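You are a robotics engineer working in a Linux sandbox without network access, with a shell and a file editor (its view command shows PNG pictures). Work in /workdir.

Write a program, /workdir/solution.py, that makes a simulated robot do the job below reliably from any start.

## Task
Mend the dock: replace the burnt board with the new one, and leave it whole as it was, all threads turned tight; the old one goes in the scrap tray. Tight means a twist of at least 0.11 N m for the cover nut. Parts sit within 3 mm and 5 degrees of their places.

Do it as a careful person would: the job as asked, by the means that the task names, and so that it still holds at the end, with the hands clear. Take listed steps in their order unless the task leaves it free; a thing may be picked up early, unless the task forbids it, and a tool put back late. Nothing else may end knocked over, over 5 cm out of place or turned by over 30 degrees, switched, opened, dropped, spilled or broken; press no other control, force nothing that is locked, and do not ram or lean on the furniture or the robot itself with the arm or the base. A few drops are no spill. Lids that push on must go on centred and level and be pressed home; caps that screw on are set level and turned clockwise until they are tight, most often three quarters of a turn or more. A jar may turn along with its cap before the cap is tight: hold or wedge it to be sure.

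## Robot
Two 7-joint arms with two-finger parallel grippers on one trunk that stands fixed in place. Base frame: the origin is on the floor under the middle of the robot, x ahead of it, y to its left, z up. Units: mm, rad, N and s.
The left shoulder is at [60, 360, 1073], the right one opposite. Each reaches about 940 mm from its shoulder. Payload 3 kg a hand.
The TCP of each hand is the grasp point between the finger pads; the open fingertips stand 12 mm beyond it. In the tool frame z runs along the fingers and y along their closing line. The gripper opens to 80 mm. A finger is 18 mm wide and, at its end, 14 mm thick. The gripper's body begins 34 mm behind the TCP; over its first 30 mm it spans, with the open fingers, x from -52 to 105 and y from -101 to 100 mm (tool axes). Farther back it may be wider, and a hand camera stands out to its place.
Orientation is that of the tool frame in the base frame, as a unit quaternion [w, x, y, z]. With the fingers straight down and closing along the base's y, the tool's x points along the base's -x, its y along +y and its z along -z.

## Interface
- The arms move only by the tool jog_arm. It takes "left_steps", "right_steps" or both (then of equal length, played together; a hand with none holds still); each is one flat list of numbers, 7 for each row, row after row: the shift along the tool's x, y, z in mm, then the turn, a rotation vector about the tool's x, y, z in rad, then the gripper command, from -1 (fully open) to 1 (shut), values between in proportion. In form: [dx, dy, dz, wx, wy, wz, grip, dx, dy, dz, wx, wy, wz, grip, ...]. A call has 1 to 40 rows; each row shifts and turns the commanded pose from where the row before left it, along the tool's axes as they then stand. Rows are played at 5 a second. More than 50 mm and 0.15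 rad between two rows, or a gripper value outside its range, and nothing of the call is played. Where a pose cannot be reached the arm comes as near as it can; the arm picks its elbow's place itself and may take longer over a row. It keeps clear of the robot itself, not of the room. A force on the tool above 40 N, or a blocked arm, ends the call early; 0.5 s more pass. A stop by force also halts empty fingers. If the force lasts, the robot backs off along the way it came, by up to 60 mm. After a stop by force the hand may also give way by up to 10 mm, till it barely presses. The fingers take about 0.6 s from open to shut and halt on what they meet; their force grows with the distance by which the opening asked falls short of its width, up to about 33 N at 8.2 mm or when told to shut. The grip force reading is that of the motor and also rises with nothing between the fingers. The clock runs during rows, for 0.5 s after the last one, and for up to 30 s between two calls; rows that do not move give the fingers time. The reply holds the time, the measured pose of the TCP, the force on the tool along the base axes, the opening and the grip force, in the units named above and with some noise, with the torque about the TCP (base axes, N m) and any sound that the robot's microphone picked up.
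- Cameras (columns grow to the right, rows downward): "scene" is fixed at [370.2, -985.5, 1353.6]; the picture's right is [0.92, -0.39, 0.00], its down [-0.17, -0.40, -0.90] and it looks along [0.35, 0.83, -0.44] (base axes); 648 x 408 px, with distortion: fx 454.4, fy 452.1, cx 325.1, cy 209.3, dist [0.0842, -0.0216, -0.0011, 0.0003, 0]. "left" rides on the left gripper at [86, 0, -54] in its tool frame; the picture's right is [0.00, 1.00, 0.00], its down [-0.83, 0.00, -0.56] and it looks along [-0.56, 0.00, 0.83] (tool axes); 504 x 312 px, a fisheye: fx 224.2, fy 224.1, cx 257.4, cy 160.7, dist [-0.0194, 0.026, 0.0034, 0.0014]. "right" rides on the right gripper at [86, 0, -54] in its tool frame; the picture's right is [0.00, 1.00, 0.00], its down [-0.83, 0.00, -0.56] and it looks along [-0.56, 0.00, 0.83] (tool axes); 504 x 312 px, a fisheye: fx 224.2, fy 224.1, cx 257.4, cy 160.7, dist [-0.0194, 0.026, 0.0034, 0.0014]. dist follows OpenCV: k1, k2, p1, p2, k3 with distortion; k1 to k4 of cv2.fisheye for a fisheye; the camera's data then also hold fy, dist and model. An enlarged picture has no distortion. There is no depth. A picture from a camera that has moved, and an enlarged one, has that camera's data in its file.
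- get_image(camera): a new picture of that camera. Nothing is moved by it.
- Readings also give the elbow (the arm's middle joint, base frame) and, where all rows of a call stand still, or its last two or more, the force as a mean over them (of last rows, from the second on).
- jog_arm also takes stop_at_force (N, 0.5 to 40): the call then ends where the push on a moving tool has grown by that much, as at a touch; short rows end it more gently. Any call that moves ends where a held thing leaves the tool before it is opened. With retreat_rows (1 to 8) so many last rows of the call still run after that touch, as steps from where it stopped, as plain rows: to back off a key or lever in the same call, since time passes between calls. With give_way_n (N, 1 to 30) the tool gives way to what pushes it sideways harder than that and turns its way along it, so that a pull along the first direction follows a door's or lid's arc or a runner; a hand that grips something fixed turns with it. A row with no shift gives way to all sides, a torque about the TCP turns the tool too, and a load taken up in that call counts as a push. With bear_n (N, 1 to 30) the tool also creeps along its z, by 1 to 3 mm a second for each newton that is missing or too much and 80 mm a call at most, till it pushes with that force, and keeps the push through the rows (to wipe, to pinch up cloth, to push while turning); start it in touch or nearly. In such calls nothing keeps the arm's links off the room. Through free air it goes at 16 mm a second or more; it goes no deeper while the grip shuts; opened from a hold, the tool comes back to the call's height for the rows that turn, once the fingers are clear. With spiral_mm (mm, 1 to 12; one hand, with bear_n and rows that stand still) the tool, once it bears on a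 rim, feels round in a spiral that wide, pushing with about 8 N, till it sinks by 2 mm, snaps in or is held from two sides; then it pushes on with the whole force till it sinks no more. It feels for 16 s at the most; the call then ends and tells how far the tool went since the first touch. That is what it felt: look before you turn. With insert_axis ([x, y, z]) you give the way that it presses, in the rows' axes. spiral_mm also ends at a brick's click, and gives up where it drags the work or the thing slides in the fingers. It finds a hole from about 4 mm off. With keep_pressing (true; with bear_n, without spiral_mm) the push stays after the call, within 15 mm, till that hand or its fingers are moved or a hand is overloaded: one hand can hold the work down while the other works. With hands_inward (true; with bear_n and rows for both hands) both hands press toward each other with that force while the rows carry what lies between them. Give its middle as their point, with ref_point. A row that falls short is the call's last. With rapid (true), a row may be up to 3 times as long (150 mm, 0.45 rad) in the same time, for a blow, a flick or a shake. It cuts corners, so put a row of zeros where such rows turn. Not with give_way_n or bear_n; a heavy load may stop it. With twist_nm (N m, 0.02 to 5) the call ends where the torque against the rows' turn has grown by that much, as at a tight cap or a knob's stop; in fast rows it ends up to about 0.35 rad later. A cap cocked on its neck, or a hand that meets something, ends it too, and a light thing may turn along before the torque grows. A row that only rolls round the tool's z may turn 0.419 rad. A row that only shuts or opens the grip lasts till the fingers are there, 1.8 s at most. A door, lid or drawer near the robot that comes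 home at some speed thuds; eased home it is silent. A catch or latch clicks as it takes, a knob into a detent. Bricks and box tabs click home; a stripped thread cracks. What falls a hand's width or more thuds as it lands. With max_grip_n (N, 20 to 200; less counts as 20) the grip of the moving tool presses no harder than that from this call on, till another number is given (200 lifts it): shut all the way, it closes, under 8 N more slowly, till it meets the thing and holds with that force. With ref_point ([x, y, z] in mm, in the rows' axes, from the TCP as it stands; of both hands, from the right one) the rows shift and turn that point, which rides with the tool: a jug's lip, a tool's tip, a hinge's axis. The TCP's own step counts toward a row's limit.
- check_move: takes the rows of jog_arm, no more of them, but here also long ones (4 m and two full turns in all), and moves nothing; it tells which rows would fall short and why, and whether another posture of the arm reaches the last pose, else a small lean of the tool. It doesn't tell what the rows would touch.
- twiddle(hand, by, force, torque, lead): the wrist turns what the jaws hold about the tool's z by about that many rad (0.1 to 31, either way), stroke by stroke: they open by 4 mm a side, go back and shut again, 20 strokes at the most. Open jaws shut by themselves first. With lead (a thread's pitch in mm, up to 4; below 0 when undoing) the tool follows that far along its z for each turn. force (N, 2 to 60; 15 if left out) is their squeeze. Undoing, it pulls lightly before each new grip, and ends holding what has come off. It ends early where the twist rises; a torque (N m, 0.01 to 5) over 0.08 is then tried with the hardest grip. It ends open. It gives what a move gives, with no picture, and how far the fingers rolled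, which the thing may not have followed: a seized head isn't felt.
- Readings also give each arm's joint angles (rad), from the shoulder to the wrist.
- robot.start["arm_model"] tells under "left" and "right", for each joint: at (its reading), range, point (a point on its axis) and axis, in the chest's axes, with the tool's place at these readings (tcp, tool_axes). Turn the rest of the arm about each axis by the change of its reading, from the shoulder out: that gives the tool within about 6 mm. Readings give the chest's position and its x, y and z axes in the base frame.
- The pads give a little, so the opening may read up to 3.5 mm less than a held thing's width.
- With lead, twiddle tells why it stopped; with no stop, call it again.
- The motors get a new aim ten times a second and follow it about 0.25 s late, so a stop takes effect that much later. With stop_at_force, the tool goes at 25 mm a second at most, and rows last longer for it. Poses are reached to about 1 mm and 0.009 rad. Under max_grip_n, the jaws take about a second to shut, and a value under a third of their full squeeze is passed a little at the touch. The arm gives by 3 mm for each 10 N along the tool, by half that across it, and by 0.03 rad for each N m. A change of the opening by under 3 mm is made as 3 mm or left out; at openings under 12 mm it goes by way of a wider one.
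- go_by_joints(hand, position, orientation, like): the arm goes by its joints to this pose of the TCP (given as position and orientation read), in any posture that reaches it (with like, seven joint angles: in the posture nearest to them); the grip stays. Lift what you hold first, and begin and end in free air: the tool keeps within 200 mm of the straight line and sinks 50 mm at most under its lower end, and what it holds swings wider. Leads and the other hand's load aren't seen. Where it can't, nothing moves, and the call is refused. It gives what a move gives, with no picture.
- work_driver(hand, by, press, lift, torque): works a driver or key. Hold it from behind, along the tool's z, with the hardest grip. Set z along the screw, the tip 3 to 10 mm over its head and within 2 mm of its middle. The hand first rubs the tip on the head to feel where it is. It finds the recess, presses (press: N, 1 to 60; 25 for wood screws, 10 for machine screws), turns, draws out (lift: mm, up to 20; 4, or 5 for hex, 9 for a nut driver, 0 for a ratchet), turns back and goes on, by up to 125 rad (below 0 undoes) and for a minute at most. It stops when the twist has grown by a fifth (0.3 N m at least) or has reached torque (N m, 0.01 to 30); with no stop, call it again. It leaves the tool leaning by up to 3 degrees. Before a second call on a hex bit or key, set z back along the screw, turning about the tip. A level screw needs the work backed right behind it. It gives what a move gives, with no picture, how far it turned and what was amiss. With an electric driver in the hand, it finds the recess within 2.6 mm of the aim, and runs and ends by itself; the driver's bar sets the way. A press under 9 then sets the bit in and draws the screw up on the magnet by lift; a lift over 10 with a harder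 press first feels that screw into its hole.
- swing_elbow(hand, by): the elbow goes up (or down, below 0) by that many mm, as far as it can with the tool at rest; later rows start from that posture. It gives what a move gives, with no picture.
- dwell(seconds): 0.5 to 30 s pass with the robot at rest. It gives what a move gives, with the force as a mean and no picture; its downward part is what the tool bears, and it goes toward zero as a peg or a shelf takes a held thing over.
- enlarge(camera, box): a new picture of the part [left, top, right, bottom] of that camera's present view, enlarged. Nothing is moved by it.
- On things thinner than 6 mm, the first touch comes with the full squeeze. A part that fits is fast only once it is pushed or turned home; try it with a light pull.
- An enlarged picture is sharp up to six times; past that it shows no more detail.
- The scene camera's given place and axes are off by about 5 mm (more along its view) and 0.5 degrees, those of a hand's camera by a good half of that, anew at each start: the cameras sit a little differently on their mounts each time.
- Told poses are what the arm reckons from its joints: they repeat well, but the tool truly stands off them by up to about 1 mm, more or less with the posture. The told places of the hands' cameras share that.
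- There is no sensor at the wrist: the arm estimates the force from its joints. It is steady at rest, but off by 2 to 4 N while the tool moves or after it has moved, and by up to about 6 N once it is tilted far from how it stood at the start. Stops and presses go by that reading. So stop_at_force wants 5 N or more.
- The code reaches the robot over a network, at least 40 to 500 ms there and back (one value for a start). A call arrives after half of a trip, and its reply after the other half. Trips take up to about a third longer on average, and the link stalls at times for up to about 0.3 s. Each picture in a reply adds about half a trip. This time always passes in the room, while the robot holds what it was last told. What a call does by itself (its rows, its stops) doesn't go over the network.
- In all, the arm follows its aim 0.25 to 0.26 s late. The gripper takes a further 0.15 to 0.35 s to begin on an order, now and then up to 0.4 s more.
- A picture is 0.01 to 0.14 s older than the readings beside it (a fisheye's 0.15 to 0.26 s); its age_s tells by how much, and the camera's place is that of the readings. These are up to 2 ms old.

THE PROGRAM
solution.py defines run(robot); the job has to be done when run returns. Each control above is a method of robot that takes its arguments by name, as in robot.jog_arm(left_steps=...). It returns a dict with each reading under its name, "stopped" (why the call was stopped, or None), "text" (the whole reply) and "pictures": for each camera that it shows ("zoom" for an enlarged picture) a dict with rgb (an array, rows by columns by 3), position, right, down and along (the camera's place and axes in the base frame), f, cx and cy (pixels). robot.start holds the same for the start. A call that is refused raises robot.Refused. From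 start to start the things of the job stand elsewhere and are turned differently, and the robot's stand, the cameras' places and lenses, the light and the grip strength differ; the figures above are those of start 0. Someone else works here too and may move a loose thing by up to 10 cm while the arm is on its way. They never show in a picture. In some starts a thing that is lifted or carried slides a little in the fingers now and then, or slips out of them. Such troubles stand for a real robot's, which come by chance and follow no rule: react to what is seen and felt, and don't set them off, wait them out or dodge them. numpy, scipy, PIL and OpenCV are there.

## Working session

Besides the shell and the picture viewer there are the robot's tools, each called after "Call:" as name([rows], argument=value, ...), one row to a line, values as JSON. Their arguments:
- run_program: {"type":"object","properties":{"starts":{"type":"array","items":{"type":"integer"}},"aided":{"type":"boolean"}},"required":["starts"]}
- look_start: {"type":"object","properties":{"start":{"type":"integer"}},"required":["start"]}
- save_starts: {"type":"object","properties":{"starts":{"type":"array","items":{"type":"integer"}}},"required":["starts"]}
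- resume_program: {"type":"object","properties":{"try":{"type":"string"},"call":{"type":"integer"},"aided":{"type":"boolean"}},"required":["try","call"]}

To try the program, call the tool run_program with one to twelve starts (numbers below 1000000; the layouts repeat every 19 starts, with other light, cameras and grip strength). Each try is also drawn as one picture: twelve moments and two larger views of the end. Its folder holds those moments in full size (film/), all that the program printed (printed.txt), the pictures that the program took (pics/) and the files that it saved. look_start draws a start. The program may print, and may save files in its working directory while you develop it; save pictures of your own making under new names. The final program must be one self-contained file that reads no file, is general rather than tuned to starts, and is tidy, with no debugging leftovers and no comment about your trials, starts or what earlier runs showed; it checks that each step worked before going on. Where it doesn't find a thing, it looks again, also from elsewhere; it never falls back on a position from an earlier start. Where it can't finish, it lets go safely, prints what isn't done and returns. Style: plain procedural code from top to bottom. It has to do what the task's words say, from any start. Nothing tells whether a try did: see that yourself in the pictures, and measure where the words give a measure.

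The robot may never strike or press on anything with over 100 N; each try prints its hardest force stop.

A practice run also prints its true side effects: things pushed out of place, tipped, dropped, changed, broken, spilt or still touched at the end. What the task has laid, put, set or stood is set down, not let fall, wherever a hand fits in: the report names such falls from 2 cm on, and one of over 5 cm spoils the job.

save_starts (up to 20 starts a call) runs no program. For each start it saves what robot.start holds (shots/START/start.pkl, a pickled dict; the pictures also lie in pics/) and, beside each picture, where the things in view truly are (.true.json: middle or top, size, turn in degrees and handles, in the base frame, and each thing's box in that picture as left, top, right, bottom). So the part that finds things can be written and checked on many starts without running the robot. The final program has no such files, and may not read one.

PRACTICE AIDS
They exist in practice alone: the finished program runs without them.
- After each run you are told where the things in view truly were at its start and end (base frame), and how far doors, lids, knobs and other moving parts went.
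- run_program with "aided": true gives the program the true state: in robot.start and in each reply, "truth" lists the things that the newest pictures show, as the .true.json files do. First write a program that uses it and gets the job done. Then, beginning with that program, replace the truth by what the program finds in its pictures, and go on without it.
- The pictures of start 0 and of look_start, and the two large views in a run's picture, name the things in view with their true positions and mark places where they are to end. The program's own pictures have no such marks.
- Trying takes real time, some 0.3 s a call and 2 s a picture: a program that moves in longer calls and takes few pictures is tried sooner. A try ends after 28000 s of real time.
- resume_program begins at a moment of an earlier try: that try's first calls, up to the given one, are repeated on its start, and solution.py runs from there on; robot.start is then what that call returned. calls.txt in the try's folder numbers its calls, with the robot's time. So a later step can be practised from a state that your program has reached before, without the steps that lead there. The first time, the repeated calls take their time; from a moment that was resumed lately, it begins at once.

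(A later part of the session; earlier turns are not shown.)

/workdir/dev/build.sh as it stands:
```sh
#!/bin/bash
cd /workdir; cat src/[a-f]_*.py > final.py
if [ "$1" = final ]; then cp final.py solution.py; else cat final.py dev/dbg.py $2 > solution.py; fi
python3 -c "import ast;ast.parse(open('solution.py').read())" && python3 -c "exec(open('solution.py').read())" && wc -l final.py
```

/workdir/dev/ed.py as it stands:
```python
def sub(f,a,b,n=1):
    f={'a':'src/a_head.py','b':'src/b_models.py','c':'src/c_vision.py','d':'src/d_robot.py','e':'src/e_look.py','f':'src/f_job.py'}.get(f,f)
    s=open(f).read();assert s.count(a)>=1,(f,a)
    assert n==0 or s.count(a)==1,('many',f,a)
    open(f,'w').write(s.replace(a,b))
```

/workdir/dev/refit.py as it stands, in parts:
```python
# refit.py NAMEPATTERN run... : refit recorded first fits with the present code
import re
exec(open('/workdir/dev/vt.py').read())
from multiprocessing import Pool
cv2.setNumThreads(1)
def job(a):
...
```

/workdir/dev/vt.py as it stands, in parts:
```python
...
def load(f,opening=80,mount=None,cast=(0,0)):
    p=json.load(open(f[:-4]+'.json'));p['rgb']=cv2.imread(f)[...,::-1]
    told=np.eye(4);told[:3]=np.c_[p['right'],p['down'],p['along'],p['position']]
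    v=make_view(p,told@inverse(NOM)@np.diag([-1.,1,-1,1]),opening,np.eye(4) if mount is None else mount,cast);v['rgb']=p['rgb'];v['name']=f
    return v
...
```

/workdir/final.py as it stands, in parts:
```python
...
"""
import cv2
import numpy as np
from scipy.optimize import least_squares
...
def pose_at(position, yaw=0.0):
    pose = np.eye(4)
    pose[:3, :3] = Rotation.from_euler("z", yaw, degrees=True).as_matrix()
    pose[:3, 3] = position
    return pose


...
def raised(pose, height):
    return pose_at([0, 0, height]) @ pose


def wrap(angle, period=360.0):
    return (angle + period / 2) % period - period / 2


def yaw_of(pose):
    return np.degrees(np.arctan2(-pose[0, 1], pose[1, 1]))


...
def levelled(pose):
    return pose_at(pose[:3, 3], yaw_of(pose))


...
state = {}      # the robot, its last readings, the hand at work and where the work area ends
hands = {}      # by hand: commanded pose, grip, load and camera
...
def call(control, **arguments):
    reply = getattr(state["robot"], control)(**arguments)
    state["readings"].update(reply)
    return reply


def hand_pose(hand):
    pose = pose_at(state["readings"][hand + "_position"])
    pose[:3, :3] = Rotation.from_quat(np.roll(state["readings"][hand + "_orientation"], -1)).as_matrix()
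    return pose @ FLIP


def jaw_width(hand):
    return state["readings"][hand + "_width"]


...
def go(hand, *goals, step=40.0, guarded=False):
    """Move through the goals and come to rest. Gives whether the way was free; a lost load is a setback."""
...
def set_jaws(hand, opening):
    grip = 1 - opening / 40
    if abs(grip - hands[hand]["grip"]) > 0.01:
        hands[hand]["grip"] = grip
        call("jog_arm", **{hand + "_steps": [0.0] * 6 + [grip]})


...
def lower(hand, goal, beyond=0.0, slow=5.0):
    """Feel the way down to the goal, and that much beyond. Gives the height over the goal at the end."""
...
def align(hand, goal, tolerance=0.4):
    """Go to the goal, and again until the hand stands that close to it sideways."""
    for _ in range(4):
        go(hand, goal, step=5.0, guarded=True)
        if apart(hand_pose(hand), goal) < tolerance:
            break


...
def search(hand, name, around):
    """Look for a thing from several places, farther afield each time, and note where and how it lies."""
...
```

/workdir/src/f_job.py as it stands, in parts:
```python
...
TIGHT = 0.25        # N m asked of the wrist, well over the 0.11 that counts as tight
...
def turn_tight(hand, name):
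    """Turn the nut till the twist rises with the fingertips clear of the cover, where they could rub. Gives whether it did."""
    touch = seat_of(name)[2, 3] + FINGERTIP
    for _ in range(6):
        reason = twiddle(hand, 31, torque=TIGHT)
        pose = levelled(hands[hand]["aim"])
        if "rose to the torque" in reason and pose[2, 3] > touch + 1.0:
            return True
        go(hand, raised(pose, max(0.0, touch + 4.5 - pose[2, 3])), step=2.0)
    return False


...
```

```bash
cd /workdir && cat runs/030_start39/tq.txt | paste -sd'|' | fold -w 220
```

```text
open|0.2 0.044 0.007 None|3.7 0.064 0.010 None|7.9 0.171 0.003 None|11.8 0.064 0.005 None|8.0 0.099 0.003 None|4.0 -0.075 0.005 None|0.1 0.068 0.007 None|-4.0 0.143 0.007 None|-8.0 0.040 0.005 None|-11.9 0.024 0.005 None
|-8.1 0.100 0.007 None|-4.1 -0.018 0.004 None|-0.2 0.022 0.004 None|shut 16.8|-0.1 0.070 0.040 -146.0|4.2 0.100 0.037 -146.0|7.9 0.116 0.077 -147.0|11.7 0.028 0.041 -146.0|15.7 0.076 0.058 -143.0|19.8 0.056 0.025 -138.0|
23.8 0.025 0.043 -135.0|27.9 0.031 0.006 -131.0|31.8 -0.037 0.021 -127.0|36.0 0.066 0.027 -122.0|40.0 0.069 0.006 -118.0|43.9 0.105 0.007 -114.0|47.8 0.015 0.005 -111.0|44.2 0.151 0.008 -114.0|40.0 0.174 0.010 -118.0|36.
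2 0.181 0.011 -121.0|32.2 0.150 0.009 -125.0|28.1 0.144 0.013 -129.0|24.1 0.105 0.031 -133.0|20.1 0.041 0.015 -136.0|16.2 0.015 0.026 -140.0|12.4 0.258 0.056 -143.0|8.1 0.164 0.041 -148.0|4.4 0.152 0.022 -151.0|0.6 0.177
 0.058 -154.0|-3.6 0.199 0.046 -157.0|-7.5 0.269 0.037 -159.0|-11.7 0.149 0.044 -160.0|-15.5 0.170 0.035 -160.0|-19.5 0.071 0.053 -161.0|-23.3 0.080 0.080 -161.0|-27.5 0.062 0.028 -161.0|-31.8 0.091 0.038 -161.0|open|-0.
1 0.092 0.008 None|4.1 0.101 0.006 None|7.9 0.003 0.007 None|12.1 0.179 0.008 None|8.0 0.105 0.005 None|3.9 0.059 0.006 None|0.2 0.133 0.007 None|-3.9 0.095 0.009 None|-7.7 0.080 0.010 None|-11.8 0.054 0.005 None|-7.8 0.
167 0.008 None|-4.2 0.060 0.005 None|-0.1 0.071 0.009 None|shut 16.4|0.1 0.141 0.021 -151.0|-1.5 0.289 0.032 -153.0|-3.6 0.242 0.043 -155.0|-5.4 0.165 0.024 -158.0|-7.6 0.140 0.022 -160.0|-11.6 0.224 0.022 -161.0|-15.4 0
.166 0.027 -162.0|-19.6 0.229 0.041 -163.0|-23.4 0.212 0.049 -163.0|-27.5 0.160 0.019 -164.0|-24.1 0.044 0.054 -163.0|-20.0 0.013 0.049 -163.0|-15.7 0.215 0.036 -164.0|-12.0 0.081 0.070 -165.0|-8.1 0.133 0.043 -165.0|-4.
1 0.071 0.038 -164.0|0.0 0.079 0.039 -162.0|3.9 0.016 0.039 -158.0|7.9 0.004 0.031 -153.0|12.0 0.010 0.021 -148.0|15.9 0.095 0.034 -144.0|19.9 0.125 0.016 -140.0|23.9 -0.060 0.028 -136.0|28.2 0.182 0.007 -132.0
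```

```bash
cd /workdir && cat > dev/tq.py <<'EOF'


def run(robot):
    state.update({"robot":robot,"readings":dict(robot.start),"working":"left","right end":-np.inf})
    h='left';hands[h]=dict(aim=hand_pose(h),grip=1-jaw_width(h)/40,load=None,shoulder=np.array([60,360,1073.]))
    def things():
        T=robot.get_image(camera='left')['truth'];return T.get('things',[]) if isinstance(T,dict) else T
    def nut(i):
        T=things();n=sorted([x for x in T if x.get('name')=='cover nut'],key=lambda x:-x['centre'][1]);d=[x for x in T if x.get('name')=='dock cover'][0]
        return n[i]['centre'],wrap(n[i]['yaw']-d['yaw']),d['yaw']
    out=open('tq.txt','w')
    def grip(i):
        set_jaws(h,30);go(h,raised(hands[h]['aim'],25),pose_at([*hands[h]['aim'][:2,3],940]));go(h,pose_at([650,140,975]));c,a,d=nut(i)
        go(h,pose_at([c[0],c[1],940]));align(h,pose_at([c[0],c[1],925]));lower(h,pose_at([c[0],c[1],912]));return a,d
    go(h,pose_at([600,140,1020]))
    def loosen():
        set_jaws(h,0);go(h,hands[h]['aim']@pose_at([0,0,0],100));set_jaws(h,30)
    last=None
    for T in (0.05,0.08,0.11,0.15,0.2,0.25,0.25,0.25,0.3,0.35,0.45,None):
        print('tw',last,grip(0),file=out)
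        if T is None: break
        loosen();go(h,pose_at(hands[h]['aim'][:3,3]))
        r=call('twiddle',hand=h,by=4,force=30,lead=0.8,torque=T);hands[h].update(aim=hand_pose(h),grip=1-jaw_width(h)/40)
        last=T,r['stopped'],r.get('fingers rolled'),[k for k in r if 'sound' in k],r['left_torque'][2]
    print(r['text'][:600],file=out)
    last=None
    for T in (0.05,0.08,0.11,0.11,0.15,0.15,0.2,0.25,0.3,None):
        print('jog',last,grip(1),file=out)
        if T is None: break
        loosen();set_jaws(h,0)
        for k in range(5):
            r=call('jog_arm',left_steps=[0,0,0,0,0,0.015,1.0]*40,twist_nm=T)
            if r['stopped']: break
        hands[h]['aim']=hand_pose(h);last=T,(r['stopped'] or '')[-50:],round(yaw_of(hand_pose(h))),r['left_torque'][2]
    out.close()
EOF
cat final.py dev/tq.py > solution.py
```

```text
(no output)
```

Call:
resume_program(try="028_start39", call=334, aided=true)

```text
start 39: the program ran to its end; ended at 2197 s after 299 calls; force stops 0; side effects: none; picture: runs/031_start39/film.png
truly, at the start (base frame, mm): dock housing middle [653.0, 141.0, 881.0], turned -95.0 degrees; new board middle [640.0, 359.0, 866.0], turned -21.0 degrees; dock cover middle [653.0, 141.0, 904.0], turned -95.0 degrees; cover nut middle [658.0, 196.0, 902.0], turned -95.0 degrees; cover nut middle [648.0, 85.0, 902.0], turned -95.0 degrees; scrap tray top [611.0, -26.0, 862.0], turned -152.0 degrees; scrap tray middle [611.0, -26.0, 870.0], turned -152.0 degrees; foam pad middle [633.0, 287.0, 862.0], turned -90.0 degrees; repair mat middle [634.0, 127.0, 854.0], turned -90.0 degrees
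truly, at the end (base frame, mm): dock housing middle [657.0, 148.0, 881.0], turned -93.0 degrees; dock cover middle [657.0, 148.0, 904.0], turned -93.0 degrees; cover nut middle [660.0, 204.0, 902.0], turned -156.0 degrees; cover nut middle [654.0, 92.0, 903.0], turned -95.0 degrees; burnt board middle [609.0, -28.0, 870.0], turned -106.0 degrees; scrap tray top [612.0, -26.0, 862.0], turned -152.0 degrees; repair mat middle [635.0, 127.0, 854.0], turned -90.0 degrees; scrap tray middle [612.0, -26.0, 870.0], turned -152.0 degrees; needle file middle [781.0, 109.0, 855.0], turned -90.0 degrees; foam pad middle [634.0, 287.0, 862.0], turned -90.0 degrees; keyboard circuit board middle [846.0, 123.0, 857.0], turned -88.0 degrees; front panel middle [880.0, 17.0, 856.0], turned -86.0 degrees; soldering mat middle [916.0, 17.0, 853.0], turned -90.0 degrees; antistatic zip bag middle [919.0, 16.0, 857.0], turned -86.0 degrees; sealed parts bag middle [941.0, 129.0, 859.0], turned -92.0 degrees; printed spacer block middle [820.0, 350.0, 857.0], turned -85.0 degrees
```

```bash
cd /workdir && cat runs/031_start39/tq.txt | cut -c1-260
```

```text
tw None (-51.0, -94.0)
tw (0.05, 'the twist at the wrist rose to the torque asked for', 0.733, [], 0.09) (-20.0, -94.0)
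tw (0.08, 'the twist at the wrist rose to the torque asked for', 1.484, [], 0.16) (-14.0, -94.0)
tw (0.11, 'the twist at the wrist rose to the torque asked for', 1.518, [], 0.04) (-28.0, -94.0)
tw (0.15, 'the twist at the wrist rose to the torque asked for', 1.728, [], 0.09) (-29.0, -94.0)
tw (0.2, 'the twist at the wrist rose to the torque asked for', 1.78, [], 0.11) (-38.0, -93.0)
tw (0.25, 'the twist at the wrist rose to the torque asked for', 1.763, [], 0.14) (-44.0, -93.0)
tw (0.25, 'the twist at the wrist rose to the torque asked for', 1.117, [], 0.14) (-58.0, -93.0)
tw (0.25, 'the twist at the wrist rose to the torque asked for', 1.117, [], 0.05) (-55.0, -93.0)
tw (0.3, 'the twist at the wrist rose to the torque asked for', 2.182, [], 0.04) (-58.0, -93.0)
tw (0.35, 'the twist at the wrist rose to the torque asked for', 2.443, [], 0.14) (-62.0, -93.0)
tw (0.45, 'it turns too hard, or the strokes slip, at about 0.42 N m', 3.299, [], 0.07) (-63.0, -93.0)
clock: 1803.1
left_position: [660.0, 203.3, 912.0]
left_orientation: [0.0, 0.871, -0.491, -0.001]
left_force: [-1.6, 0.8, 1.8]
left_mean force: [-1.7, 0.83, 1.79]
left_torque: [0.01, -0.18, 0.07]
left_width: 26.9
left_finger_force: 0.1
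left_joint angles: [-0.478, 0.564, 0.799, 1.918, -0.522, 0.88, -3.578]
left_elbow: [280.0, 407.9, 1309.1]
right_position: [449.8, -499.6, 1203.0]
right_orientation: [0.0, 0.0, 1.0, 0.0]
right_force: [0.4, 1.5, 1.3]
right_mean force: [0.39, 1.52, 1.19]
right_torque: [-0.12, 0.05, 0.11]
right_width: 80.0
right_finger_force: 0.0
right_joint angles: [0.176, -0.511, 
jog None (-52.0, -93.0)
jog (0.05, ' asked; the commanded pose is now the measured one', 86, 0.09) (20.0, -92.0)
jog (0.08, ' asked; the commanded pose is now the measured one', 98, 0.27) (121.0, -92.0)
jog (0.11, ' asked; the commanded pose is now the measured one', 89, 0.16) (-155.0, -92.0)
jog (0.11, ' asked; the commanded pose is now the measured one', 95, 0.23) (-59.0, -93.0)
jog (0.15, ' asked; the commanded pose is now the measured one', 74, 0.21) (11.0, -93.0)
jog (0.15, ' asked; the commanded pose is now the measured one', 29, 0.12) (41.0, -93.0)
jog (0.2, ' asked; the commanded pose is now the measured one', 96, 0.13) (137.0, -93.0)
jog (0.25, '', -72, 0.18) (65.0, -93.0)
jog (0.3, '', -72, 0.12) (-2.0, -93.0)
```

```bash
cd /workdir && python3 - <<'EOF'
s=open('dev/tq.py').read()
i=s.index('    last=None\n')
s=s[:i]+'''    for i in (0,1):
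        print('start',grip(i),file=out)
        for k in range(4):
            t=state['readings']['clock']
            r=call('twiddle',hand=h,by=31,force=30,lead=0.8,torque=0.25);hands[h].update(aim=hand_pose(h),grip=1-jaw_width(h)/40)
            print(r['stopped'],r.get('fingers rolled'),round(r['clock']-t),r['left_position'],file=out)
            if k%2: print(grip(i),file=out)
            else: go(h,levelled(hands[h]['aim']))
    out.close()
'''
open('dev/tq2.py','w').write(s)
EOF
cat final.py dev/tq2.py > solution.py
```

```text
(no output)
```

Call:
resume_program(try="028_start39", call=334, aided=true)

```text
start 39: the program ran to its end; ended at 1544 s after 72 calls; force stops 0; side effects: none; picture: runs/032_start39/film.png
truly, at the start (base frame, mm): dock housing middle [653.0, 141.0, 881.0], turned -95.0 degrees; new board middle [640.0, 359.0, 866.0], turned -21.0 degrees; dock cover middle [653.0, 141.0, 904.0], turned -95.0 degrees; cover nut middle [658.0, 196.0, 902.0], turned -95.0 degrees; cover nut middle [648.0, 85.0, 902.0], turned -95.0 degrees; scrap tray top [611.0, -26.0, 862.0], turned -152.0 degrees; scrap tray middle [611.0, -26.0, 870.0], turned -152.0 degrees; foam pad middle [633.0, 287.0, 862.0], turned -90.0 degrees; repair mat middle [634.0, 127.0, 854.0], turned -90.0 degrees
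truly, at the end (base frame, mm): dock housing middle [657.0, 142.0, 881.0], turned -95.0 degrees; dock cover middle [656.0, 142.0, 904.0], turned -95.0 degrees; cover nut middle [661.0, 197.0, 902.0], turned -159.0 degrees; cover nut middle [652.0, 86.0, 902.0], turned -162.0 degrees; burnt board middle [608.0, -27.0, 870.0], turned -106.0 degrees; scrap tray top [612.0, -26.0, 862.0], turned -152.0 degrees; repair mat middle [635.0, 127.0, 854.0], turned -90.0 degrees; scrap tray middle [612.0, -26.0, 870.0], turned -152.0 degrees; needle file middle [781.0, 109.0, 855.0], turned -90.0 degrees; keyboard circuit board middle [846.0, 123.0, 857.0], turned -88.0 degrees; foam pad middle [634.0, 287.0, 862.0], turned -90.0 degrees; front panel middle [880.0, 17.0, 856.0], turned -86.0 degrees; soldering mat middle [916.0, 17.0, 853.0], turned -90.0 degrees; antistatic zip bag middle [919.0, 16.0, 857.0], turned -86.0 degrees; sealed parts bag middle [941.0, 129.0, 859.0], turned -92.0 degrees; printed spacer block middle [820.0, 350.0, 857.0], turned -85.0 degrees
```

```bash
cd /workdir && cat runs/032_start39/tq.txt | cut -c1-260; dev/build.sh
```

```text
start (-51.0, -94.0)
the twist at the wrist rose to the torque asked for 0.524 14 [662.2, 195.6, 912.3]
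the twist at the wrist rose to the torque asked for 0.035 12 [662.4, 195.8, 912.3]
(-59.0, -94.0)
the twist at the wrist rose to the torque asked for 4.259 26 [661.5, 196.8, 912.5]
the twist at the wrist rose to the torque asked for 0.017 12 [661.3, 197.3, 912.4]
(-65.0, -94.0)
start (-53.0, -94.0)
the twist at the wrist rose to the torque asked for 0.035 12 [652.1, 87.4, 912.3]
the twist at the wrist rose to the torque asked for 3.473 19 [652.3, 86.7, 912.2]
(-67.0, -95.0)
the twist at the wrist rose to the torque asked for 0.035 12 [651.5, 86.1, 911.8]
the twist at the wrist rose to the torque asked for 0.017 12 [651.5, 85.7, 911.9]
(-67.0, -95.0)
1883 final.py
```

```bash
cd /workdir && cat > /tmp/e9.py <<'EOF'
exec(open('dev/ed.py').read())
sub('a', '''import cv2
''', '''import re

import cv2
''')
sub('f', '''    """Turn the nut till the twist rises with the fingertips clear of the cover, where they could rub. Gives whether it did."""
''', '''    """Turn the nut until it takes the twist while the fingertips are clear of the cover. Gives whether it did."""
''')
sub('f', '''        pose = levelled(hands[hand]["aim"])
        if "rose to the torque" in reason and pose[2, 3] > touch + 1.0:
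''', '''        slip = re.search(r"slip, at about ([\\d.]+) N m", reason)
        twist = TIGHT if "rose to the torque" in reason else float(slip[1]) if slip else 0.0
        pose = levelled(hands[hand]["aim"])
        if twist >= 0.7 * TIGHT and pose[2, 3] > touch + 1.0:
''')
EOF
python3 /tmp/e9.py; dev/build.sh; ls shots | tr '\n' ' '; ls shots/0 shots/0/pics; python3 - <<'EOF'
import json,glob
for s in range(19):
    T={}
    for f in glob.glob(f'/workdir/shots/{s}/**/*.true.json',recursive=True):
        d=json.load(open(f));d=d.get('things',d) if isinstance(d,dict) else d
        for x in d:
            if 'centre' in x: T[x['name']]=x
    if not T: continue
    if s==0: print(T['repair mat'],T['foam pad'],sep='\n')
    import numpy as np
    m=np.array(T['repair mat']['centre'][:2]) if 'repair mat' in T else None
    if m is None: print(s,'nomat');continue
    f=lambda n:('%4d %4d %4d'%(*(np.array(T[n]['centre'][:2])-m),T[n]['yaw']) if n in T else '   -    -    -')
    print('%2d mat %d %4d %d'%(s,*m,T['repair mat']['yaw']),'| dock',f('dock housing'),'| tray',f('scrap tray'),'| board',f('new board'),'| pad',f('foam pad'),'| leaf',f('dock leaflet'))
EOF
```

```text
1887 final.py
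0 1 10 11 12 13 14 15 16 17 18 2 3 4 5 6 7 8 9 shots/0:
pics
start.pkl

shots/0/pics:
000_left.json
000_left.png
000_left.true.json
000_right.json
000_right.png
000_right.true.json
000_scene.json
000_scene.png
000_scene.true.json
{'name': 'repair mat', 'centre': [765.0, 103.0, 854.0], 'size': [480.0, 180.0, 8.0], 'yaw': -91.0, 'tilt': 0, 'foot_top_z': [850.0, 858.0], 'box': [57, 133, 256, 209]}
{'name': 'foam pad', 'centre': [767.0, 263.0, 862.0], 'size': [80.0, 30.0, 8.0], 'yaw': -91.0, 'tilt': 0, 'foot_top_z': [858.0, 866.0], 'box': [195, 171, 236, 186]}
 0 mat 765  103 -91 | dock   -9   16  -96 | tray   -1 -168  -91 | board   84  203  170 | pad    2  160  -91 | leaf   18 -575  -88
 1 mat 634  127 -90 | dock   19   14  -95 | tray  -23 -153 -152 | board    6  233  -21 | pad   -1  160  -90 | leaf   -5 -556  -89
 2 mat 640  -43 -95 | dock    0  -12  -97 | tray  -14 -167  -95 | board   58  129 -105 | pad   14  160  -95 | leaf   -6 -545  -94
 3 mat 728  130 -88 | dock   16    7  -85 | tray   18 -139  179 | board   60  225   14 | pad   -5  159  -88 | leaf   -7 -486  -89
 4 mat 781  173 -94 | dock   13   25  -90 | tray  -13 -123 -175 | board   86  179  -77 | pad   10  159  -94 | leaf  -10 -553  -91
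 5 mat 614   41 -91 | dock   -2   18  -96 | tray  -20 -132   90 | board   16  210  -40 | pad    2  160  -91 | leaf    2 -531  -91
 6 mat 676    2 -94 | dock   -2   32  -93 | tray   44 -136   61 | board   98  -10 -166 | pad   13  160  -94 | leaf    5 -499  -89
7 nomat
 8 mat 738    3 -92 | dock  -17   18  -90 | tray  -48 -138   71 | board  -11  278 -156 | pad    7  159  -92 | leaf   12 -515  -91
 9 mat 591   41 -90 | dock   14   34  -92 | tray    0 -168  -90 | board  -88  123  142 | pad    0  160  -90 | leaf   -6 -551  -90
10 mat 635   39 -86 | dock   -7   29  -89 | tray  -30 -141 -154 | board   30  147   14 | pad  -13  160  -86 | leaf    2 -536  -94
11 mat 681  -63 -95 | dock   10   -8  -97 | tray  -15 -168  -95 | board   43  183  -27 | pad   15  159  -95 | leaf   16 -475  -91
12 mat 699  195 -91 | dock   12  -21  -85 | tray   -2 -168  -91 | board  -16  108 -176 | pad    2  160  -91 | leaf   12 -578  -90
13 mat 718  -17 -91 | dock    0   16 -101 | tray   -3 -168  -91 | board  -68  194   79 | pad    2  160  -91 | leaf   31 -471  -89
14 mat 708   84 -90 | dock   -9   -2  -88 | tray    8 -153 -164 | board   39  171  -35 | pad    1  160  -90 | leaf  -19 -481  -89
15 mat 752  -55 -91 | dock   26   21  -92 | tray   -2 -168  -91 | board  -50  194  100 | pad    3  160  -91 | leaf  -35 -471  -89
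16 mat 618   44 -91 | dock   16   32  -96 | tray   31 -142  107 | board  -33  229 -117 | pad    1  160  -91 | leaf   19 -474  -94
17 mat 682  169 -93 | dock  -12   -1  -95 | tray   -9 -168  -93 | board   41  128   40 | pad    8  160  -93 | leaf    4 -484  -95
18 mat 612   13 -89 | dock    5  -20  -84 | tray    4 -168  -89 | board  -28  146  159 | pad   -4  159  -89 | leaf   33 -494  -92
```

```bash
cd /workdir && cp -r src dev/src_v5 && cat dev/build.sh && wc -l src/*.py && awk 'length > 120 {print FILENAME": "FNR": "length}' src/*.py | head -40
```

```text
#!/bin/bash
cd /workdir; cat src/[a-f]_*.py > final.py
if [ "$1" = final ]; then cp final.py solution.py; else cat final.py dev/dbg.py $2 > solution.py; fi
python3 -c "import ast;ast.parse(open('solution.py').read())" && python3 -c "exec(open('solution.py').read())" && wc -l final.py
   61 src/a_head.py
  135 src/b_models.py
  401 src/c_vision.py
  274 src/d_robot.py
  428 src/e_look.py
  588 src/f_job.py
 1887 total
src/b_models.py: 22: 121
src/b_models.py: 101: 122
src/c_vision.py: 43: 125
src/c_vision.py: 261: 121
src/d_robot.py: 22: 125
src/d_robot.py: 170: 122
src/e_look.py: 7: 124
src/e_look.py: 190: 122
src/f_job.py: 29: 127
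src/f_job.py: 63: 121
src/f_job.py: 67: 123
src/f_job.py: 114: 122
src/f_job.py: 125: 121
src/f_job.py: 255: 127
src/f_job.py: 286: 123
src/f_job.py: 480: 124
```

```bash
cd /workdir && cat src/a_head.py src/b_models.py
```

```text
"""Mend the dock: open it, scrap the burnt board, fit the new one, close it and tighten the nuts.

Parts are found by fitting simple solid models to the pictures of the hand cameras.
Lengths are in mm and angles in degrees; a pose is a 4 x 4 matrix in the base frame.
"""
import re

import cv2
import numpy as np
from scipy.optimize import least_squares
from scipy.spatial.transform import Rotation


# ---------------------------------------------------------------- geometry

def unit(vectors):
    return vectors / (np.linalg.norm(vectors, axis=-1, keepdims=True) + 1e-9)


def pose_at(position, yaw=0.0):
    pose = np.eye(4)
    pose[:3, :3] = Rotation.from_euler("z", yaw, degrees=True).as_matrix()
    pose[:3, 3] = position
    return pose


def turned(rotation_vector, position=(0, 0, 0)):
    pose = pose_at(position)
    pose[:3, :3] = Rotation.from_rotvec(rotation_vector, degrees=True).as_matrix()
    return pose


def carry_points(pose, points):
    return np.asarray(points, float) @ pose[:3, :3].T + pose[:3, 3]


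def raised(pose, height):
    return pose_at([0, 0, height]) @ pose


def wrap(angle, period=360.0):
    return (angle + period / 2) % period - period / 2


def yaw_of(pose):
    return np.degrees(np.arctan2(-pose[0, 1], pose[1, 1]))


def tilt_of(pose):
    return np.degrees(np.arccos(min(1.0, abs(pose[2, 2]))))


def levelled(pose):
    return pose_at(pose[:3, 3], yaw_of(pose))


def apart(pose, other):
    return np.linalg.norm(pose[:2, 3] - other[:2, 3])


inverse = np.linalg.inv


# ---------------------------------------------------------------- part models
# A model is a list of convex solids in the part's own frame, z = 0 at its foot.
# A solid with a colour is looked for in the pictures; its weight tells how much it counts.

def prism(outline, low, high, colour, weight):
    """A solid: its corners, its faces as planes, and points on its edges with the two faces that meet there."""
    count = len(outline)
    corners = np.array([[*point, z] for z in (low, high) for point in outline], float)
    normals = unit(np.cross(np.roll(corners[:count], -1, 0) - corners[:count], [0, 0, 1]))
    planes = np.r_[np.c_[normals, (normals * corners[:count]).sum(axis=1)], [[0, 0, 1, high + 0.03], [0, 0, -1, -low]]]
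    pairs = [(k, (k + 1) % count) for k in range(count)]
    edges = [(a, b, a, count + 1) for a, b in pairs] + [(count + a, count + b, a, count) for a, b in pairs]
    edges += [(b, count + b, a, b) for a, b in pairs if high - low > 2]
    rows = []
    for start, end, *faces in edges:
        way = corners[end] - corners[start]
        steps = max(1, int(np.linalg.norm(way) / 2.5))
        rows += [[*(corners[start] + way * (k + 0.5) / steps), *unit(way), *faces] for k in range(steps)]
    rows = np.array(rows)
    return dict(corners=corners, planes=planes, points=rows[:, :3], tangents=rows[:, 3:6], faces=rows[:, 6:].astype(int),
                colour=colour, weight=weight)


def box(x, y, length, width, low, high, colour=None, weight=0.0):
    corners = np.array([[1, 1], [-1, 1], [-1, -1], [1, -1]]) * [length / 2, width / 2] + [x, y]
    return prism(corners, low, high, colour, weight)


def disc(x, y, diameter, low, high, colour=None, weight=0.0):
    """A round solid; oval if two diameters are given."""
    count = int(np.clip(np.max(diameter) * 2, 6, 24))
    angles = np.arange(count) * 2 * np.pi / count
    outline = np.c_[np.cos(angles), np.sin(angles)] * diameter / 2 / np.cos(np.pi / count)
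    return prism(outline + [x, y], low, high, colour, weight)


def moved(model, pose):
    return [dict(solid, corners=carry_points(pose, solid["corners"]), points=carry_points(pose, solid["points"]),
                 tangents=solid["tangents"] @ pose[:3, :3].T,
                 planes=(solid["planes"] * [1, 1, 1, -1]) @ inverse(pose) * [1, 1, 1, -1]) for solid in model]


def corners_of(model):
    return np.concatenate([solid["corners"] for solid in model])


def board_model(transformer, capacitors, marks):
    return ([box(0, 0, 60, 42, 0, 1.6, "pcb", 2),
             box(-3, 0, 19.8, 19.8, 1.6, 15.4, transformer, 2),
             box(-3, 0, 20.3, 6.7, 1.6, 15.8, "no " + transformer, 0.5),
             box(-23, -6, 8.8, 18, 1.6, 8.2, "white", 1.5)]
            + [disc(19, y, 7.6, 1.6, 11.8) for y in (-12, -2)]
            + [disc(19, y, 7.6, 11.9, 11.9, capacitors, 0.4) for y in (-12, -2)]
            + [disc(x, 16, 4, 1.6, 1.6, "no pcb", 0.1) for x in (-25, 25)] + marks)


def can_model(length, width, height):
    return [box(0, 0, length, width, 0, height - 0.1), box(0, 0, length, width, height, height, "grey", 1)]


STUD_X, HOLE_PITCH, THREAD_PITCH, MAT_THICKNESS, PAD_THICKNESS = 56.0, 7.92, 0.8, 8.0, 8.0
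RIM_HEIGHT, COVER_TOP, STUD_TOP = 35.0, 39.0, 47.0

NUT = [disc(0, 0, 18, 2.5, 11, "black", 1), disc(0, 0, 13, 0, 2.5), disc(0, 0, 5.6, 11, 11, "dark", 0.1)]
FALLEN_NUT = [NUT[0], disc(0, 0, 13, 0, 2.5, "black", 0.3), NUT[2], disc(0, 0, 5.6, -0.05, -0.05, "dark", 0.1)]
STUD = [disc(0, 0, 5, 0, 7.2, "light", 1), disc(0, 0, 3.1, 7.2, 8, "light", 0.2)]
COVER = ([box(0, 0, 140, 100, 0, 4, "cover", 3)]
         + [box(0, y, 55, 12, 4, 22) for y in (-20.5, 20.5)]
         + [box(x, 0, 3.2, 8.2, 4, 4.5, "gold", 0.25) for x in (-12, -4, 4, 12)])
SCORCH = [disc(8, -5.3, (40, 29.4), 1.6, 1.65, "brown"), disc(9.5, -5, (35, 25), 1.6, 1.7, "black")]
HOLES = np.array([[HOLE_PITCH * i, HOLE_PITCH * j, 27.05] for j in range(-2, 3) for i in range(-3, 4)])
SHIELD = can_model(69.2, 51.4, 27) + [disc(x, y, 1.9, z, z, "dark", 0.04) for x, y, z in HOLES]
WALLS = [(0, 48.5, 134, 3), (0, -48.5, 134, 3), (68.5, 0, 3, 94), (-68.5, 0, 3, 94)]
POSTS = [disc(x, 0, size, 0, top) for x in (-STUD_X, STUD_X) for size, top in ((12, RIM_HEIGHT), (5, STUD_TOP))]
PINS = [disc(x, y, 3, 0, 17) for x in (-25, 25) for y in (-16, 16)]
HOUSING_WALLS = [box(*wall, 0, RIM_HEIGHT - 0.1) for wall in WALLS] + POSTS
HOUSING = HOUSING_WALLS + [box(*wall, RIM_HEIGHT, RIM_HEIGHT, "light", 0.5) for wall in WALLS]
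TRAY = [box(0, 0, 115.5, 100, 21, 23.5, "red", 1), box(0, 0, 110, 95, 0, 21, "red", 0.5)]
TRAY_WALLS = [box(*wall, 0, 24) for wall in ((0, 47.5, 115, 5), (0, -47.5, 115, 5), (55, 0, 5, 100), (-55, 0, 5, 100))]
TRAY_FLOOR = np.array([52.0, 45.0, 4.0])


def shape(model, period, slant, rough=None, solid=None, floor=0.0, doubt=0.0, **handling):
    """One way in which a thing can lie.

    model: what is fitted; rough: what is searched for from afar; solid: what the hand keeps clear of;
    period: the turn after which it looks the same, 0 if round; slant: how far from level it is looked for;
    floor: the height that the fingertips stay above; doubt: what is taken off its score against the other ways.
    Handling: grip, the grasp point; jaws, for each way to close on it the turn, the width and the opening;
    entry, its way down into its seat; tipping, the grasp point and the hand's last lean for turning it over.
    """
    solid = solid or model[:4]
    return dict(handling, model=model, period=period, slant=slant, rough=rough or model, floor=floor, doubt=doubt,
                corners=corners_of(solid), points=np.concatenate([part["points"] for part in solid]), solid=solid)


def board_shapes(transformer, capacitors, marks):
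    model = board_model(transformer, capacitors, marks)
    underside = [box(0, 0, 42, 60, 14, 15.6, "pcb", 1), box(0, 0, 20, 20, 0, 14), box(0, 0, 16, 16, 15.7, 15.7, "pcb", 2)]
    return [shape(model, 360, 5.0, solid=model[:6], floor=1.6, grip=[-3, 0, 16.5], jaws=[(0, 19.5, 31)], entry=7.0),
            shape(underside, 180, 5.0, doubt=0.25, grip=[0, 0, 19], jaws=[(0, 59.5, 72), (90, 41.5, 52)],
                  tipping=([-12, 0, 18], 80))]


def fallen_shield(length, width, height, jaws, tipping):
    return shape(can_model(length, width, height), 180, 2.0, doubt=0.25, grip=[0, 0, height - 1],
                 jaws=jaws, tipping=([0, 0, height - 4], tipping))


NUT_JAWS = [(0, 16.6, 30), (0, 16.6, 23)]
NUT_SHAPES = [shape(NUT, 0, 0.1, solid=NUT[:2], grip=[0, 0, 13.5], jaws=NUT_JAWS, entry=3.0),
              shape(moved(FALLEN_NUT, turned([0, 180, 0], [0, 0, 11])), 0, 0.1, doubt=0.02,
                    grip=[0, 0, 13], jaws=NUT_JAWS, tipping=([0, 0, 15.7], 50)),
              shape(moved(FALLEN_NUT, turned([0, -90, 0], [6.75, 0, 9])), 360, 0.5, doubt=0.02,
                    grip=[0, 0, 14], jaws=[(0, 17, 30), (90, 10.5, 24)], tipping=([-4, 0, 15.7], 50)),
              shape(moved(FALLEN_NUT, turned([0, -45, 0], [4.8, 0, 4.6])), 360, 0.5, doubt=0.03,
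                    grip=[0, 0, 14], jaws=NUT_JAWS, tipping=([-4, 0, 15.7], 12))]

# By thing: how it lies the right way up, then how else it may lie after a fall.
SHAPES = {
    "housing": [shape(HOUSING, 180, 0.2, [box(0, 0, 140, 100, 0, RIM_HEIGHT, "grey", 1)], HOUSING_WALLS + PINS)],
    "tray": [shape(TRAY, 180, 0.5, TRAY[:1], TRAY_WALLS)],
    "cover": [shape(COVER, 180, 2.0, solid=COVER[:3], floor=4.0, grip=[0, 0, 19], jaws=[(0, 52.7, 70)], entry=12.0)],
    "shield": [shape(SHIELD, 180, 2.0, SHIELD[:2], SHIELD[:1], grip=[0, 0, 24.5], entry=6.5,
                     jaws=[(0, 51.3, 58), (0, 51.3, 54.5), (90, 69, 78)]),
               fallen_shield(51.4, 69.2, 27, [(0, 69, 79), (90, 51.3, 58)], 56),
               fallen_shield(27, 69.2, 51.4, [(0, 69, 79), (90, 26.8, 36)], 50),
               fallen_shield(27, 51.4, 69.2, [(0, 51.3, 64), (90, 26.8, 36)], 50)],
    "burnt board": board_shapes("brown", "black", SCORCH),
    "new board": board_shapes("yellow", "blue", []),
    "left nut": NUT_SHAPES,
    "right nut": NUT_SHAPES,
}
```

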